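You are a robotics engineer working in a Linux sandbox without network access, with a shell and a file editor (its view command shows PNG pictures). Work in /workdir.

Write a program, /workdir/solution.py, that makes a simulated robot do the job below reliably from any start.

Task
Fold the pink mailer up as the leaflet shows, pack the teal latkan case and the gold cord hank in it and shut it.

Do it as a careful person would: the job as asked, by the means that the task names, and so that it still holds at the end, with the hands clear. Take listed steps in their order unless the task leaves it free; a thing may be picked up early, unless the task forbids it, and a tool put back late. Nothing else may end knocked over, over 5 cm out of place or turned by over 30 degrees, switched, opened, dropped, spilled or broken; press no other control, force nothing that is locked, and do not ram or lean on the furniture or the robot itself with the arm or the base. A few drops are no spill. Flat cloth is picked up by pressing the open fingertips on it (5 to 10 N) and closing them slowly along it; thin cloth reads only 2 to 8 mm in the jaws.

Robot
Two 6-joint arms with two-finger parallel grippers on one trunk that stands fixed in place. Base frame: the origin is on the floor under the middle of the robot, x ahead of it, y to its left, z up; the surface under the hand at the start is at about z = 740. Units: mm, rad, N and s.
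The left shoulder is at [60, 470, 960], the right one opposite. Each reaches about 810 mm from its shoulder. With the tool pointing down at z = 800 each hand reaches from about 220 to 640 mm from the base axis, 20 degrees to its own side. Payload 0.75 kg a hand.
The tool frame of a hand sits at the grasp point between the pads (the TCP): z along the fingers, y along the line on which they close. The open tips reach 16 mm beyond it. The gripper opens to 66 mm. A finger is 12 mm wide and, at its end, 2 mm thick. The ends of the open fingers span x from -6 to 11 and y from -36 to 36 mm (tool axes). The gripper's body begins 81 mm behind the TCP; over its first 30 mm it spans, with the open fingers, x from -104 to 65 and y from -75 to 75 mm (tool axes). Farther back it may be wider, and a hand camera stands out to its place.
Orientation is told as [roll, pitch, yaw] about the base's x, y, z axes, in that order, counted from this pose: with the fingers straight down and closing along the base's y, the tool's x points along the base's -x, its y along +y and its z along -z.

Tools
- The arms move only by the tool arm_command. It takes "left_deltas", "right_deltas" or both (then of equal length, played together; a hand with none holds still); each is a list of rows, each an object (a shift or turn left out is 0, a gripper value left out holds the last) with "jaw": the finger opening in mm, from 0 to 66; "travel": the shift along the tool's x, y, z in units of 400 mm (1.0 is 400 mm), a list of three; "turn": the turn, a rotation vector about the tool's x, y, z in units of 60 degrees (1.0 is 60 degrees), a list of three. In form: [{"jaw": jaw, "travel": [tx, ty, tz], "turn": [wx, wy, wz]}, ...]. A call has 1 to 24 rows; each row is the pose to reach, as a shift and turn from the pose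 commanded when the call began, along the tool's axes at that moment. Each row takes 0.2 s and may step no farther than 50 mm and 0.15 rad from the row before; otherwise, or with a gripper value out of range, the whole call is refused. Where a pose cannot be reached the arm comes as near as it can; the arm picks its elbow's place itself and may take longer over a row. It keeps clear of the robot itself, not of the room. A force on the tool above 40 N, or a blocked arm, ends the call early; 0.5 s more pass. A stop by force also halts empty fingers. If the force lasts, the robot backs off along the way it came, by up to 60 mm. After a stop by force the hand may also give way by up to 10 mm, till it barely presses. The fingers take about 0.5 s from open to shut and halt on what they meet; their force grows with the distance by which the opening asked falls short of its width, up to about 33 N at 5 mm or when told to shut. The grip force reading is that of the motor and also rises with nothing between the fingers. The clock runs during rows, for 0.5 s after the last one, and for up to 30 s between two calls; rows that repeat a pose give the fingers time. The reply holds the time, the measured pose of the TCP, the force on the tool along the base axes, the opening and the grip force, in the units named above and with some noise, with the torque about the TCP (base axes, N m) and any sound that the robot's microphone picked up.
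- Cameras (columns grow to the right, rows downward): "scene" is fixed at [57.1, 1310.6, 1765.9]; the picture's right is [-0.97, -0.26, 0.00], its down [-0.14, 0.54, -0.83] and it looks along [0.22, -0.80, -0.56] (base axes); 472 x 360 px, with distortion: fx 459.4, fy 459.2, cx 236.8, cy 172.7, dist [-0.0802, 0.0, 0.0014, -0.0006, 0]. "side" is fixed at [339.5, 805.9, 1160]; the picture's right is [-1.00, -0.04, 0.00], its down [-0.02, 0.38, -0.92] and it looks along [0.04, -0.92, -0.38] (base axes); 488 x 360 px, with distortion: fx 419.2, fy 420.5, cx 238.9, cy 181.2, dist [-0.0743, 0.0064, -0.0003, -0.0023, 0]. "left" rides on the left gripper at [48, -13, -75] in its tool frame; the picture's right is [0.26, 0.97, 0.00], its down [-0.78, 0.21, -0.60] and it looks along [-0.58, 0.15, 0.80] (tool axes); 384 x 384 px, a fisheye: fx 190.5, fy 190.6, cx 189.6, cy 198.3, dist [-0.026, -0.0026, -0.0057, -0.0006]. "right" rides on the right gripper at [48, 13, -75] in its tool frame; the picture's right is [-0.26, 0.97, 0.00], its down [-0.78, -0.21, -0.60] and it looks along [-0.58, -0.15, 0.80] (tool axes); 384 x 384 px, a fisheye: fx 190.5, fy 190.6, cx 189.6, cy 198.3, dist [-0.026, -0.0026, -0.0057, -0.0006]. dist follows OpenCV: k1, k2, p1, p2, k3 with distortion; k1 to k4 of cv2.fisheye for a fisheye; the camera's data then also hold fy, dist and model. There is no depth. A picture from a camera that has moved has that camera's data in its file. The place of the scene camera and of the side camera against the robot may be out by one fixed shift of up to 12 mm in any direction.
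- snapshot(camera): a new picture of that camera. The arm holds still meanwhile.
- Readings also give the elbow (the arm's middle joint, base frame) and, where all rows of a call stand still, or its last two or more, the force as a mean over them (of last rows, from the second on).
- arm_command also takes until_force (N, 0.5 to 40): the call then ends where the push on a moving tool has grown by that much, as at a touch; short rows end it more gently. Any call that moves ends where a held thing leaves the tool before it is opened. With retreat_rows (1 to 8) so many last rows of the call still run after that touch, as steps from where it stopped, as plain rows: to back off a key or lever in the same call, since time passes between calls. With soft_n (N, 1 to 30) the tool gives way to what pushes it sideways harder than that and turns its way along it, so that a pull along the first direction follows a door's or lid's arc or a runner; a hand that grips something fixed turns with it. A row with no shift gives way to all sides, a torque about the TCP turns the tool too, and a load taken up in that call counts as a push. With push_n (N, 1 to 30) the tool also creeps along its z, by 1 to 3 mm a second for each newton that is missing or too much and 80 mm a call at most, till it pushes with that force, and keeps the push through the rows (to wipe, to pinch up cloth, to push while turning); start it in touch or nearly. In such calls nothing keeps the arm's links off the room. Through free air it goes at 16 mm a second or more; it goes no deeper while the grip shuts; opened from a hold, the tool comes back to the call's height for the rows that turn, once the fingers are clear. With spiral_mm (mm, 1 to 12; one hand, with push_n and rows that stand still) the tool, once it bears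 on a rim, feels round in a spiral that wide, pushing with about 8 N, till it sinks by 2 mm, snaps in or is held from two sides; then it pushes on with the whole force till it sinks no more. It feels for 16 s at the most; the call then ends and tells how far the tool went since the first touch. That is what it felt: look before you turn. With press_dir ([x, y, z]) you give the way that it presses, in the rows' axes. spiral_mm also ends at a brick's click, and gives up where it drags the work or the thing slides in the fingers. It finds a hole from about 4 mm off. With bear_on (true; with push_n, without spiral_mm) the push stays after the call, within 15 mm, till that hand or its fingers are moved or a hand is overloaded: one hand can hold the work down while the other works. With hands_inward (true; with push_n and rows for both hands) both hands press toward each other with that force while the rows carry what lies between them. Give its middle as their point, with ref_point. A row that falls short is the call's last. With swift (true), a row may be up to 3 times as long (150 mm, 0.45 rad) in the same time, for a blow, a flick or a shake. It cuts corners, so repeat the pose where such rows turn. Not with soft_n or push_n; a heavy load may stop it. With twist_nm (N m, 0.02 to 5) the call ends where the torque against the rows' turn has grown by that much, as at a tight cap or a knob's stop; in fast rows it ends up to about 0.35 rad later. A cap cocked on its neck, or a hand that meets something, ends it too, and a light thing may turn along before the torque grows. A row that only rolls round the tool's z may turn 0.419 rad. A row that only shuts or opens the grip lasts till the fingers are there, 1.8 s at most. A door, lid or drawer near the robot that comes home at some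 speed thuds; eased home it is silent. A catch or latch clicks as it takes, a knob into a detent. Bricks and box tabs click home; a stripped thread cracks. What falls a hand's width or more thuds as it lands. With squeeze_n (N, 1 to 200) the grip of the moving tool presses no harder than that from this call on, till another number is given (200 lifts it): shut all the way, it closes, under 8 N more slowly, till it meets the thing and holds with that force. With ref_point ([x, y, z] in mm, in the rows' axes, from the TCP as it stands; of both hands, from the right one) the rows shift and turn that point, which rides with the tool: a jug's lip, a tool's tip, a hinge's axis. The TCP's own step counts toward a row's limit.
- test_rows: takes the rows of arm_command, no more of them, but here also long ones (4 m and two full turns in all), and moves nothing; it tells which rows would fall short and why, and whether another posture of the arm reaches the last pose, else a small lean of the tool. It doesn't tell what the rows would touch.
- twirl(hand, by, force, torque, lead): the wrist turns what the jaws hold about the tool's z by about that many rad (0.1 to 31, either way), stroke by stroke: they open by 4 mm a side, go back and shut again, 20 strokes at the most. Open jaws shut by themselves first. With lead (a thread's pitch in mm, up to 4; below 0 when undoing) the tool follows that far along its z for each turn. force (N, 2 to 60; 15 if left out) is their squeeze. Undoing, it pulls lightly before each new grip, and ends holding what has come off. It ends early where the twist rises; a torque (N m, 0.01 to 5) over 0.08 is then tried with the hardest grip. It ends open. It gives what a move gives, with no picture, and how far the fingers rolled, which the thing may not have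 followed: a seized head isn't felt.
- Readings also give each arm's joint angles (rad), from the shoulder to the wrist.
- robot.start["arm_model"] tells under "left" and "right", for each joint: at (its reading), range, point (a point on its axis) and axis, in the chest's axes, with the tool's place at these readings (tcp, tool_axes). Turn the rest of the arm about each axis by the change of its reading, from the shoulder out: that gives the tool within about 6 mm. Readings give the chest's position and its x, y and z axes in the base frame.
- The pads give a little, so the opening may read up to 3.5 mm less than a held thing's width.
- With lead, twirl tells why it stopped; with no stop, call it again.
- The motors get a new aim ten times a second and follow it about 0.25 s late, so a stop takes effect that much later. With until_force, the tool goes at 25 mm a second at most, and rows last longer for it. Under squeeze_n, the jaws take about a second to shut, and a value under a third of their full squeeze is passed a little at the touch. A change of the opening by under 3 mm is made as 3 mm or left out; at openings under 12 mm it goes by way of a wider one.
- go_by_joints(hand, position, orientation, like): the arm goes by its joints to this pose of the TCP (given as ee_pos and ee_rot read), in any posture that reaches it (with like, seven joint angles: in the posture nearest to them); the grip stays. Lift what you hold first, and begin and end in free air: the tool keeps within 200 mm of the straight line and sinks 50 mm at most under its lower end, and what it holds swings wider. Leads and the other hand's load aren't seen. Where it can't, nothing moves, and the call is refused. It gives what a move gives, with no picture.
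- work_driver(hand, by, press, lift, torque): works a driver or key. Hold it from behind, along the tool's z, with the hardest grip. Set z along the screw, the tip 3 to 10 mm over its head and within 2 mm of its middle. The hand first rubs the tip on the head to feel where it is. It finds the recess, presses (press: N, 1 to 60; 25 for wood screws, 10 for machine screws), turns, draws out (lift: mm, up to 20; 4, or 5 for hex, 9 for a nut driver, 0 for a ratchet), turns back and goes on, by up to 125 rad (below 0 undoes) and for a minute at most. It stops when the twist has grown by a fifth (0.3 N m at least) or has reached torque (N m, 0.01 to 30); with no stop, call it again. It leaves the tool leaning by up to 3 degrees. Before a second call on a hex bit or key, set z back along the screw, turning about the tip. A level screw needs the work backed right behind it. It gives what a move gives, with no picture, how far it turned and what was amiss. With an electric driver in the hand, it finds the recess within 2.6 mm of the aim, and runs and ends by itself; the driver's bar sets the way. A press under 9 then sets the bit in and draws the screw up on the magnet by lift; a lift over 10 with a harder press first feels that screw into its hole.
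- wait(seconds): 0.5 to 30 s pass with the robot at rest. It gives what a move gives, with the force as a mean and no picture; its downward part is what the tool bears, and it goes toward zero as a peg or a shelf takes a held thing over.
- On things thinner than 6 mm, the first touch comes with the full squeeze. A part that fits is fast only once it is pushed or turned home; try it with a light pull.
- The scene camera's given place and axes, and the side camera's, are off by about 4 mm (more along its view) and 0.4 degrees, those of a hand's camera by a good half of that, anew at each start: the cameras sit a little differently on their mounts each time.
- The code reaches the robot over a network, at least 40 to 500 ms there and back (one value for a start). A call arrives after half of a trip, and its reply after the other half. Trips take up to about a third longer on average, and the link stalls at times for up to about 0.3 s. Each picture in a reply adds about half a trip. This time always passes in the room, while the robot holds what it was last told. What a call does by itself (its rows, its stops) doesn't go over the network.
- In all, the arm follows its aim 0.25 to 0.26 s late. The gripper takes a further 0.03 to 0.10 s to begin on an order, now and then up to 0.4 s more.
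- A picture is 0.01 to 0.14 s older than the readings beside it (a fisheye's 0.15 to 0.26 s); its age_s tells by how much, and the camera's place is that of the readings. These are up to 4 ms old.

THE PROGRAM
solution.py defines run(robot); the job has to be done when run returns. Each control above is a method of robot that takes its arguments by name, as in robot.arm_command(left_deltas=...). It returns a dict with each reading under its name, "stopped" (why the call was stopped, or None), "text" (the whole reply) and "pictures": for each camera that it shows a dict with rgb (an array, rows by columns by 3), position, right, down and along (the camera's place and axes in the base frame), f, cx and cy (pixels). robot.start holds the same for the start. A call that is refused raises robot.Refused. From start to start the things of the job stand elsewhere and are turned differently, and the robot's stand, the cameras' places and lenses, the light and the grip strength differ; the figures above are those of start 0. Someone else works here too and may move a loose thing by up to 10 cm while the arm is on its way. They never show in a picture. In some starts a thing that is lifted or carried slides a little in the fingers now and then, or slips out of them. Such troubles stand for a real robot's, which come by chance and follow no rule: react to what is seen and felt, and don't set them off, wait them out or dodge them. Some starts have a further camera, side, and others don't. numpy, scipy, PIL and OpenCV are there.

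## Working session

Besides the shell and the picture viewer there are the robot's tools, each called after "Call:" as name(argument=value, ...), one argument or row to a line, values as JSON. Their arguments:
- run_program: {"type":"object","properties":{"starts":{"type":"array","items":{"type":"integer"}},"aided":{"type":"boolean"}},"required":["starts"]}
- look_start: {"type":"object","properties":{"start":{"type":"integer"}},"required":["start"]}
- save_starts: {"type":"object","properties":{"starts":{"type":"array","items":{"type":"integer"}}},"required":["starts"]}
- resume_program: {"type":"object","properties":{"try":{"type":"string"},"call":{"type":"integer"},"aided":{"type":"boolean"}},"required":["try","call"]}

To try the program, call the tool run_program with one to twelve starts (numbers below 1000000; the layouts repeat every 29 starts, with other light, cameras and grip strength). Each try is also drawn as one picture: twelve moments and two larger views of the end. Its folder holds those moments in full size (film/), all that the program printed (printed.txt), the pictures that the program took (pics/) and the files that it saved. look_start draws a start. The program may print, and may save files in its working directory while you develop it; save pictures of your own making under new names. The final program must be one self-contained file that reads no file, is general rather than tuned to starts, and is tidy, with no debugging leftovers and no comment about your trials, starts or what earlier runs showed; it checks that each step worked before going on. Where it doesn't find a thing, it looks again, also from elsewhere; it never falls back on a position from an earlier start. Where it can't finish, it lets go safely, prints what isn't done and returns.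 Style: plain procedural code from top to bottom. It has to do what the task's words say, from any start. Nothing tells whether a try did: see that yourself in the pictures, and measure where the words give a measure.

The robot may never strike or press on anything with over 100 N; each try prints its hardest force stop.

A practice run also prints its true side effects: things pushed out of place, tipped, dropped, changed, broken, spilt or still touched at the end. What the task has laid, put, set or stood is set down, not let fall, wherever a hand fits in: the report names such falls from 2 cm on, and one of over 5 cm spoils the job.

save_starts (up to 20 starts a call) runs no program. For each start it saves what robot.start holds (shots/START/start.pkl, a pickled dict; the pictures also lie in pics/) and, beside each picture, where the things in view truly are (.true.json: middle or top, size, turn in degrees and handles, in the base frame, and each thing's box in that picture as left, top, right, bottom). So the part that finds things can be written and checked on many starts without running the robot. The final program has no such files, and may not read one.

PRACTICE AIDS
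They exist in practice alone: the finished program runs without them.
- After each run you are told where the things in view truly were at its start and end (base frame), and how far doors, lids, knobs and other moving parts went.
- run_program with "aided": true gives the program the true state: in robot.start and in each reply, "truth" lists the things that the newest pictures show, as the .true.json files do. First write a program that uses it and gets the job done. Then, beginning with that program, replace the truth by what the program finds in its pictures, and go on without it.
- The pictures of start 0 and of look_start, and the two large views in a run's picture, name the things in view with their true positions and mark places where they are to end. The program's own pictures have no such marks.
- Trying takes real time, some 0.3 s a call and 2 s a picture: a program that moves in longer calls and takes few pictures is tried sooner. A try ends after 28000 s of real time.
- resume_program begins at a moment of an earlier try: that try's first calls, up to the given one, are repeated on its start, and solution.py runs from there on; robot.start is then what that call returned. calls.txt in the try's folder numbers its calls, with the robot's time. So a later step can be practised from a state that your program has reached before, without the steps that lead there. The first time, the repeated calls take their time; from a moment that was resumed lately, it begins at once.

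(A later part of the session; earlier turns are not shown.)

```bash
cd /workdir && ls && wc -l src/*.py solution.py && cat solution.py
```

```text
an1.py
an2.py
an3.py
an4.py
an5.py
an6.py
an7.py
an8.py
an9.py
cal18.pkl
dry.py
film.py
parts.py
pics
reach.py
runs
shots
show.py
solution.py
src
start0
util.py
v
   61 src/calib.py
  119 src/dev.py
   74 src/fold.py
   26 src/kin.py
   74 src/model.py
   67 src/motion.py
   14 solution.py
  435 total
import sys; sys.path.insert(0,'/workdir/src')
from fold import *
def run(robot):
    resume(robot,'029',156); s=1; u=-25
    def P(xz,lv,jaw,st=6,F=(0,0),f=1): return (u,93.3+xz[0],xz[1]+1.4,np.interp(lv,[15,33],[-15,-11]),lv,0,jaw,f,st,(0,*F))
    mv(s,*[P((-1,z),lv,j,6,(-2,0)) for z,lv,j in ((30,0,18),(38,10,22),(42,22,26),(44,35,28),(45,45,28))]); rep('45',(s,1),(s,-1))
    for F in (10,18,25,31):
        mv(s,P((-1,41),45,26,6,(-2,-F))); W['robot'].wait(seconds=2); rep(f'F{F}',(s,1))
    W['robot'].wait(seconds=10); rep('dwell',(s,1)); shot('side','left'); print(W['last']['text'][:0])
    mv(s,P((-1,43),45,28,6,(-2,0))); rep('off',(s,1))
    mv(s,*[P((-1,z),lv,j,6,(-2,0)) for z,lv,j in ((42,35,28),(40,22,26),(36,10,22),(30,0,18))]); rep('down',(s,1))
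    mv(s,*[P((-1,28),0,j) for j in (14,8,4,4,4)]); rep('pinch',(s,1))
    mv(s,P((-1,28),0,4,6,(0,-20))); W['robot'].wait(seconds=2); rep('push',(s,1))
    mv(s,P((-1,28),0,4),P((3,30),0,24),P((8,30),0,40),P((8,30),0,40)); rep('open',(s,1)); shot('side','left')
```

```bash
cd /workdir && cat src/motion.py src/dev.py src/fold.py
```

```text
import numpy as np
from kin import *
HANDS=('left','right'); SIDE={'left':1,'right':-1}
SAG=np.array([0,18,5.5,0,.5,0])/1000; DRAG=np.array([4.5,16,11.5,7,7,6])/1000
SOFT=np.array([6,3.7,3.6,13,5,31])/1e6
W={}; CHECK=[None]
class Stopped(Exception): pass
def log3(R): return Rot.from_matrix(R).as_rotvec()
def joints(h): return np.array(W['read'][h+'_joint angles'])[J6]
def begin(robot):
    W.update(robot=robot,read=robot.start)
    for h in HANDS:
        a=mkarm(robot.start,h); W[h]=a
        a.update(off=np.zeros(6),q=a['at'].copy(),way=np.zeros(6),cmd=fk(a,a['at']),jaw=66.,bias=np.zeros(6))
def where(h): return fk(W[h],joints(h)+W[h]['off'])
def aim(h): return fk(W[h],W[h]['q']+W[h]['off'])
def home(h,p,R):
    a=W[h]; q,e=ik(a,np.array(p,float),R,a['q']); 
    r=W['robot'].go_by_joints(hand=h,position=[float(x) for x in p],orientation=[float(x) for x in Rot.from_matrix(R@R0.T).as_euler('xyz')]); W['read']=r
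    a.update(q=q,cmd=(np.array(p,float),R),way=np.zeros(6))
def rows_for(h,path):
    a=W[h]; out=[]
    for p,R,jaw,F in path:
        q,e=ik(a,p,R,a['q']+a['off']); q=q-a['off']
        if e>1e-3 or (q<a['rng'][:,0]+.02).any() or (q>a['rng'][:,1]-.02).any() or q[2]<.3: raise RuntimeError(f'{h} cannot reach {p.round()} {q.round(2)} {e}')
        bend=SOFT*(F@fk(a,q,True)[2][:3]); a['way']=np.clip(a['way']+(q+bend-a['q']-a.get('bend',0))/.002,-1,1); a.update(q=q,bend=bend,push=F)
        if jaw is not None: a['jaw']=jaw
        out.append((*fk(a,q+bend-SAG-a['bias']+DRAG*a['way']),a['jaw']))
    return out
def play(paths,**kw):
    n=max(len(p) for p in paths.values())
    if W.get('check'): CHECK[0](paths)
    C={h:rows_for(h,list(p)+[p[-1]]*(n-len(p))) for h,p in paths.items()}
    # split steps that are too long
    last={h:W[h]['cmd'] for h in C}; D={h:[] for h in C}
    for i in range(n):
        k=int(max(max(np.linalg.norm(C[h][i][0]-last[h][0])/48,np.linalg.norm(log3(last[h][1].T@C[h][i][1]))/.145) for h in C))+1
        for h in C:
            p,R,j=C[h][i]; p0,Ra=last[h][:2]
            D[h]+=[(p0+(p-p0)*(m+1)/k,Ra@rv(log3(Ra.T@R)*(m+1)/k),j) for m in range(k)]; last[h]=(p,R)
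    n=len(next(iter(D.values()))); size=-(-n//-(-n//24))
    for i in range(0,n,size):
        arg={}
        for h in D:
            p0,Ra=W[h]['cmd']
            arg[h+'_deltas']=[dict(jaw=float(j),travel=(Ra.T@(p-p0)/400).tolist(),turn=(log3(Ra.T@R)/(np.pi/3)).tolist()) for p,R,j in D[h][i:i+size]]
            W[h]['cmd']=D[h][i:i+size][-1][:2]
        r=W['robot'].arm_command(**arg,**kw); W['read']=r
        if r['stopped']:
            print('STOPPED',r['stopped'])
            for h in D: W[h].update(cmd=pose(r,h),q=joints(h)+SAG)
            raise Stopped(r['stopped'])
    return r
def route(h,pts,step=25,turn=.1):
    """pts: list of (p,R[,jaw[,step]])"""
    p0,Ra=aim(h); out=[]; F0=W[h].get('push',np.zeros(3))
    for w in pts:
        p,R=np.array(w[0],float),w[1]; jaw=w[2] if len(w)>2 else None; st=w[3] if len(w)>3 else step
        F=w[4] if len(w)>4 else np.zeros(3)
        r=log3(Ra.T@R); k=int(max(np.linalg.norm(p-p0)/st,np.linalg.norm(r)/turn,np.linalg.norm(F-F0)/6))+1
        out+=[(p0+(p-p0)*(i+1)/k,Ra@rv(r*(i+1)/k),jaw,F0+(F-F0)*(i+1)/k) for i in range(k)]; p0,Ra,F0=p,R,F
    return out
def go(h,*pts,step=25,**kw): return play({h:route(h,pts,step)},**kw)
def both(L,Rr,step=25,**kw): return play({'left':route('left',L,step),'right':route('right',Rr,step)},**kw)
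def snap(c):
    r=W['robot'].snapshot(camera=c); W['truth']=r.get('truth'); return r['pictures'][c]
def deg(*e): return eul(np.radians(e))
import pickle,os
from calib import *
np.set_printoptions(precision=1,suppress=True,linewidth=200)
SHORT={'front wall':'front','back wall':'back','lid':'lid','tuck flap':'tuck'}
for s,k in (('left','L'),('right','R')):
    for a,b in (('front ear','fear'),('back ear','bear'),('outer wall','outer'),('wall top','top'),('inner wall','inner'),('lid wing','wing')): SHORT[s+' '+a]=b+k
def tru(r=None):
    t=(r or W['read']).get('truth') or []; t=t['things'] if isinstance(t,dict) else t
    return {x['name']:x for x in t}
def tbox(r=None):
    T=tru(r); m=T['pink mailer']; y=np.radians(m['yaw']+90); A=[];Bb=[]
    for n,p in (('left outer wall',(0,93.3)),('right outer wall',(0,-93.3)),('front wall',(-56.5,0)),('back wall',(56.5,0))):
        if 'pink mailer '+n in T: A.append(p);Bb.append(T['pink mailer '+n]['pivot'][:2])
    if len(A)==4:
        A=np.array(A);Bb=np.array(Bb); c=Bb.mean(0); Bb=Bb-c; y2=np.arctan2((A[:,0]*Bb[:,1]-A[:,1]*Bb[:,0]).sum(),(A*Bb).sum()); return np.r_[c,y2]
    return np.array([m['centre'][0],m['centre'][1],y])
def tang(r=None):
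    W.setdefault('tang',{}).update({SHORT[n[12:]]:t['now'] for n,t in tru(r).items() if 'now' in t and n[12:] in SHORT}); return W['tang']
def tlocate():
    if isinstance(W['robot'].r,Fake): return
    W['box'][:3]=tbox()+W['delta']
def B(u,v,z=0):
    o,R=boxframe(W['box']); return o+R@np.array([u,v,z-1.3])
def inbox(p):
    o,R=boxframe(W['box']); return R.T@(p-o)+[0,0,1.3]
def tip(f,jaw): return np.array([2.5,f*jaw/2,17.])
def T(s,u,v,z,lu=0,lv=0,spin=0,jaw=0,f=0,step=25,push=(0,0,0)):
    """tool pose of the hand on side s, given for the left side and mirrored"""
    R=boxframe(W['box'])[1]@rv(np.radians([-lv*s,lu,0]))@rv([0,0,np.radians(spin*s)])@R0
    return (B(u,v*s,z)-R@tip(f*s,jaw),R,jaw,step,boxframe(W['box'])[1]@(np.array(push)*[1,s,1]))
HAND={1:'left',-1:'right'}
def mv(s,*pts,**kw): return go(HAND[s],*[T(s,*p) for p in pts],**kw)
def mv2(L,Rr=None,**kw): return both([T(1,*p) for p in L],[T(-1,*p) for p in (Rr or L)],**kw)
def rep(tag,*hs):
    if isinstance(W['robot'].r,Fake): return print('#',W['robot'].n,tag,end='; ')
    mark(); r=W['read']; s=f'#{W["robot"].n} {tag}:'
    for sd,f in hs:
        h=HAND[sd]; p,R=where(h); j=r[h+'_grip_width']; s+=f' {h[0]} tip{inbox(p+R@tip(f*sd,j))} e{p-aim(h)[0]} F{np.array(r[h+"_force"])} j{j}'
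    m=tru().get('pink mailer'); A={k:round(v) for k,v in tang().items()}; a=' '.join(f'{k}={v}' for k,v in sorted(A.items()) if v!=W.get('said',{}).get(k,0))
    if m: b=tbox(); s+=f' box({b[0]:.0f},{b[1]:.0f},{np.degrees(b[2]):.1f})'+(f' z{m["centre"][2]:.0f} tilt{m.get("tilt")}' if m.get('tilt') or m['centre'][2]>742.5 else '')
    print(s,a,W.pop('heard','')); W['said']=A
class Counted:
    def __init__(s,r,n): s.r=r; s.n=n; s.start=r.start; s.Refused=r.Refused
    def __getattr__(s,k):
        def f(**kw):
            r=getattr(s.r,k)(**kw); s.n+=1
            if 'left_ee_pos' in r: W['read']=r
            for l in r['text'].split('\n'):
                if any(w in l for w in ('sound','heard','short','click','thud','reach','near')): W['heard']=W.get('heard','')+f' [{s.n}: {l[:150]}]'
            W['last']=r; mark()
            return r
        return f
def devbegin(robot): begin(Counted(robot,0)); W['check']=True
def resume(robot,run,n):
    import glob
    W.update(pickle.load(open(glob.glob(f'/workdir/runs/{run}*')[0]+f'/st/{n}.pkl','rb'))); W['robot']=Counted(robot,n); W['check']=True
def mark():
    os.makedirs('st',exist_ok=True); pickle.dump({k:v for k,v in W.items() if k not in('robot','last')},open(f'st/{W["robot"].n}.pkl','wb'))
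def shot(*cams):
    for c in cams:
        cam=snap(c); os.makedirs('shots',exist_ok=True)
        pickle.dump(dict(cam=cam,name=c,q=joints(c) if c in HANDS else None,ang=dict(tang()),box=W['box'].copy(),tbox=tbox(),truth=tru(),W={k:W[k] for k in ('left','right','delta')},read=W['read']),open(f'shots/{W["robot"].n}.pkl','wb'))
# ---- clearance checker
def hand_boxes(jaw):
    Bx=[('rail',(-30,30),(-75,75),(-112,-81)),('d405',(-104,-30),(-24,24),(-135,-83)),('eye',(30,65),(-13-14,13+14),(-95,-68)),('motor',(-35,35),(-35,35),(-235,-112))]
    for s in (1,-1):
        for x,y,z in (((-27,32),(5,27),(-81,-45)),((-20,18),(3,23),(-45,-25))): Bx.append(('fing',x,tuple(sorted(s*(jaw/2+np.array(y)))),z))
    return [b[0] for b in Bx],np.array([b[1:] for b in Bx],float)
def cloud(Bx):
    P=[]
    for b in Bx:
        g=np.stack(np.meshgrid(*[np.linspace(a,c,int((c-a)/18)+2) for a,c in b]),-1).reshape(-1,3); P.append(g)
    return np.vstack(P)
def bdist(P,Bx):
    d=np.abs(P[:,None]-Bx.mean(2))-(Bx[:,:,1]-Bx[:,:,0])/2
    return np.linalg.norm(np.maximum(d,0),axis=2)+np.minimum(d.max(2),0)
def panel_points():
    out={}
    for n,p in PANELS.items():
        Q=p['poly']; lo,hi=Q.min(0),Q.max(0); G=[(u,v,0) for u in np.arange(lo[0],hi[0],14) for v in np.arange(lo[1],hi[1],14) if cv2.pointPolygonTest(Q[:,:2].astype(np.float32),(u,v),False)>=0]
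        out[n]=np.vstack([G]+[np.linspace(a,b,int(np.linalg.norm(b-a)/10)+2) for a,b in zip(Q,np.roll(Q,-1,0))])
    return out
PP=panel_points()
def check(paths):
    n=max(len(p) for p in paths.values()); worst={}; q={h:W[h]['q']+W[h]['off'] for h in HANDS}; jaw={h:W[h]['jaw'] for h in HANDS}
    PX=None
    if 'box' in W:
        F=frames({**tang(),**W.get('assume',{})}); o,RB=boxframe(W['box']); PX=np.vstack([o+(PP[k]@F[k][0].T+F[k][1])@RB.T for k in PP]); PN=[k for k in PP for _ in PP[k]]
    def note(k,d,i):
        if d<worst.get(k,(1e9,))[0]: worst[k]=(round(float(d),2 if 'q4' in k else None),i)
    for i in range(n):
        S={}
        for h in HANDS:
            if h in paths:
                p,R,j=paths[h][min(i,len(paths[h])-1)][:3]; jaw[h]=jaw[h] if j is None else j; q[h],e=ik(W[h],p,R,q[h]); note(h[0]+' q4',abs(q[h][4]),i)
            else: p,R=aim(h)
            S[h]=(p,R,*hand_boxes(jaw[h]))
        if i%2 and i<n-1: continue
        for h in paths:
            p,R,N,Bx=S[h]; C=p+cloud(Bx)@R.T; note(h[0]+' table',C[:,2].min()-740,i); note(h[0]+' platform',np.maximum(C[:,0]-180,C[:,2]-833).min(),i)
            p2,R2,N2,B2=S[HANDS[1-HANDS.index(h)]]; D=bdist((C-p2)@R2,B2); note('hands '+N2[D.min(0).argmin()],D.min(),i)
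            if PX is not None:
                D=bdist((PX-p)@R,Bx); a,b=np.unravel_index(D.argmin(),D.shape); note(f'{h[0]} {N[b]}-{PN[a]}',D.min(),i)
    bad={k:v for k,v in worst.items() if v[0]<(.3 if 'q4' in k else 12 if 'hands' in k else 1 if 'fing' in k else 6)}
    if bad: print(f'\n   near at #{W["robot"].n+1} of {n} rows:',bad)
CHECK[0]=check
class Fake:
    """kinematic stand-in for dry runs"""
    Refused=Exception
    def __init__(s,start): s.start=start
    def arm_command(s,**kw):
        r=dict(W['read']); r['stopped']=None; r['text']=''
        for h in HANDS:
            q=np.zeros(7); q[J6]=W[h]['q']; r[h+'_joint angles']=q; r[h+'_grip_width']=W[h]['jaw']
        return r
    def wait(s,**kw): return s.arm_command()
    def snapshot(s,camera): return dict(s.arm_command(),pictures={camera:None})
def assume(**k):
    if isinstance(W['robot'].r,Fake): W['assume']={**W.get('assume',{}),**k}
from dev import *
def cs(a): return np.array([np.cos(np.radians(a)),np.sin(np.radians(a))])
def drag(goal,u=0,v=110,lv=15,spin=0,lu=0):
    mv2([(u,v,100,lu,lv,spin,0),(u,v,7,lu,lv,spin,0),(u,v,-.5,lu,lv,spin,0,0,4)])
    b0=W['box'].copy(); L=[];Rr=[]
    for t in np.linspace(0,1,12)[1:]:
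        W['box'][:3]=b0[:3]+t*(np.array(goal)-b0[:3]); L.append(T(1,u,v,-.5,lu,lv,spin,0,0,15)); Rr.append(T(-1,u,v,-.5,lu,lv,spin,0,0,15))
    both(L,Rr)
    mv2([(u,v,100,lu,lv,spin,0)]); tlocate(); rep('dragged')
def hold(s,u,v,lu=0,lv=20,spin=0,push=(0,0,-16)):
    mv(s,(u,v,100,lu,lv,spin,0),(u,v,9,lu,lv,spin,0),(u,v,2.8,lu,lv,spin,0,0,4),(u,v,2.8,lu,lv,spin,0,0,4,push)); W['held']=(u,v,100,lu,lv,spin,0)
    rep('hold',(s,0))
def unhold(s): mv(s,W['held'][:2]+(5,)+W['held'][3:],W['held'],(0,150,110,0,15,W['held'][5],0))
def park(s,*spins): mv(s,*[(15,150,125,0,15,sp,0) for sp in spins or (0,)])
def flap_pose(u,v,out,side=0,lu=0):
    c,n=cs(out)
    return lambda xz,lv=12,st=6,j=30,F=(0,0): (u-n*xz[0],v+c*xz[0],xz[1]+1.4,-n*(lv-4)+lu,c*lv+side,out,j,1,st,(-n*F[0],c*F[0],F[1]))
def lift_edge(s,name,P,L,first,N=7,jaw=30):
    for k in (1,1.3,1.6):
        mv(s,P((L+10,100),12,25,jaw),P((L+10,6),12,25,jaw),P((L+10,-1.4),12,4,jaw,(0,-2)),P((L-2,-1.4),12,5,jaw,(-3,-2)),P((L-2,-1.4),12,5,jaw,(-N*k,-1))); rep('push',(s,1),(-s,0))
        mv(s,*[P((L-2)*cs(a)-[0,1.4],12,8,jaw,-N*k*np.interp(a,[10,45],[1,.5])*cs(a)+N/6*cs(a+90)) for a in (1,2.5,4,6,8,*range(11,first+1,4))]); rep('lifted',(s,1),(-s,0))
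        mv(s,*[P((L+14)*cs(a),12,12,jaw) for a in np.linspace(first-10,8,5)]); tlocate(); rep('free'); shot(HAND[s])
        if isinstance(W['robot'].r,Fake) or tang()[name]>10: break
def sweep(P,L,last,d,jaw=30,lean=28,force=2):
    path=[]
    for a in range(8,last+1,4):
        xz=L*cs(a)-d*cs(max(a,72)); path.append(P((xz[0],max(xz[1],1) if a<90 else xz[1]),np.interp(a,[72,150],[12,lean]),8,np.interp(a,[60,110],[jaw,30]),force*np.interp(a,[15,40,90,180],[0,.6,1,1.6])*cs(a+90)))
    return path
def overfold(s,P,L,last,dwell=0,jaw=30,lean=28):
    path=sweep(P,L,last,.28*L,jaw,lean)
    mv(s,*path[::2],path[-1]); rep('over',(s,1),(-s,0))
    if dwell: W['robot'].wait(seconds=dwell)
    mv(s,*[p[:8]+(14,) for p in path[:16:-4]],P((L+4)*cs(65),12,14),P((L*.6,100),12,25)); tlocate(); rep('free'); shot(HAND[s])
def crease(s,name,u,v,out,L,first,last,dwell=0):
    P=flap_pose(u,v,out); lift_edge(s,name,P,L,first); overfold(s,P,L,last,dwell)
def ear_grip(s,a,jaw,back=0,step=8,push=(0,0,0)):
    """pose that grips the back ear while the back wall stands at a degrees"""
    RB=boxframe(W['box'])[1]; Q=rv([0,-np.radians(a),0])@rv([-s*np.radians(12),0,0])
    R=RB@Q@rv([0,np.radians(W['grip'][0]),0])@rv([0,0,W['grip'][1]*s])@R0
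    return (B(56.5,s*90,1.4)+RB@Q@[38,0,32]+RB@[-.35*back,0,back],R,jaw,step,RB@push)
def raise_back(s,a0,a1,rel=38,spin=0):
    h=HAND[s]; W['grip']=(rel,np.radians(spin))
    go(h,ear_grip(s,a0,56,70,25),ear_grip(s,a0,56,0,15)); go(h,ear_grip(s,a0,0)); rep('gripped',(s,0))
    go(h,*[ear_grip(s,a,0) for a in np.linspace(a0,a1,12)]); rep('raised',(s,0),(-s,0))
def leave_back(s,a1,a0):
    h=HAND[s]
    if a0!=a1: go(h,*[ear_grip(s,a,0) for a in np.linspace(a1,a0,6)])
    go(h,ear_grip(s,a0,56)); go(h,ear_grip(s,a0,56,70,25)); tlocate(); rep('left')
def front_ear(s,dwell=3):
    def P(a,r=33,z=44,j=56,st=9): return (-62+r*cs(a)[1],90+r*cs(a)[0],z,-8,10,90,j,-1,st)
    mv(s,P(-32,38,110,56,25),P(-32,38,44,56,20),*[P(a) for a in range(-15,46,15)]); rep('45',(s,-1),(-s,0))
    mv(s,*[P(a) for a in range(60,141,15)]); rep('pushed',(s,-1),(-s,0))
    mv(s,*[(-62+j/2*k,62,44,-8,10,90,j,-1,6) for j,k in ((44,.75),(32,.8),(20,.9),(10,1),(0,1),(0,1))]); rep('pinched',(s,0))
    W['robot'].wait(seconds=dwell)
    mv(s,(-62+15,62,44,-8,10,90,30,-1,6)); mv(s,*[P(a,st=14) for a in range(135,59,-25)],P(60,36,110,56,25)); tlocate(); rep('free'); shot(HAND[s])
def stand_side(s,u=0,lu=0,top=74,dwell=6):
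    k='RL'[s>0]; P=flap_pose(u,160,0); lift_edge(s,'inner'+k,P,63,60,8)
    path=sweep(P,63,76,24); mv(s,*path[::2],path[-1]); g=path[-1]; assume(**{'inner'+k:78})
    mv(s,*[g[:6]+(j,)+g[7:9] for j in (22,14,6,0,0,0)]); rep('gripped',(s,0))
    def G(a,jaw=0,out=0,F=1):
        t=a/top; lv=12-36*t; xz=69*cs(a+1)+(37+out)*cs(90-lv)
        return (u,93.3+xz[0],xz[1]+1.4,lu*min(1,2*t),lv,0,jaw,0,8+out,(0,*(F*(2.5*cs(a+90)-4*t*cs(a)))))
    mv(s,*[G(a) for a in np.linspace(0,top,12)]); rep('raised',(s,0),(-s,0)); shot('side'); assume(**{'inner'+k:40,'outer'+k:40})
    W['robot'].wait(seconds=dwell)
    mv(s,*[G(a,0,0,0) for a in np.linspace(top,42,5)],G(42,36,0,0),G(42,36,45,0)); tlocate(); rep('free'); shot(HAND[s])
def roll_side(s,a0,u=-28,lu=-15):
    def P(xz,lv,jaw,st=6,F=0,f=1): return (u,93.3+xz[0],xz[1]+1.4,np.interp(lv,[15,33],[lu,-11]),lv,0,jaw,f,st,(0,-F,0))
    def L(a,r): return r*cs(a)+2*cs(a-90)
    C=69*cs(a0+1)
    mv(s,P(C+[50,70],45,50,25,0,-1),P(C+[40,36],45,50,20,0,-1),*[P(C+40*cs(b),45,50,8,0,-1) for b in range(70,156,12)]); rep('straddle',(s,1)); shot('side')
    mv(s,*[P(L(a,np.interp(a,[a0,90],[56,46])),45,50,6,3*(a-a0)/(90-a0)) for a in np.linspace(a0,90,12)]); rep('upright',(s,1),(-s,0)); shot('side')
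    mv(s,*[P((1.5,z),lv,j,6,2) for z,lv,j in ((45,38,52),(43,30,52),(41,22,51),(38,15,47))]); rep('half',(s,1),(-s,0))
    mv(s,*[P((1.5,z),lv,j,6,2) for z,lv,j in ((35,10,41),(32,6,34),(29,3,27),(27,0,20))]); rep('down',(s,1),(-s,0)); shot('side')
    mv(s,*[P((1.5,27),0,j) for j in (14,8,4,4,4)]); rep('pinch',(s,1),(-s,0)); shot('side',HAND[s])
```

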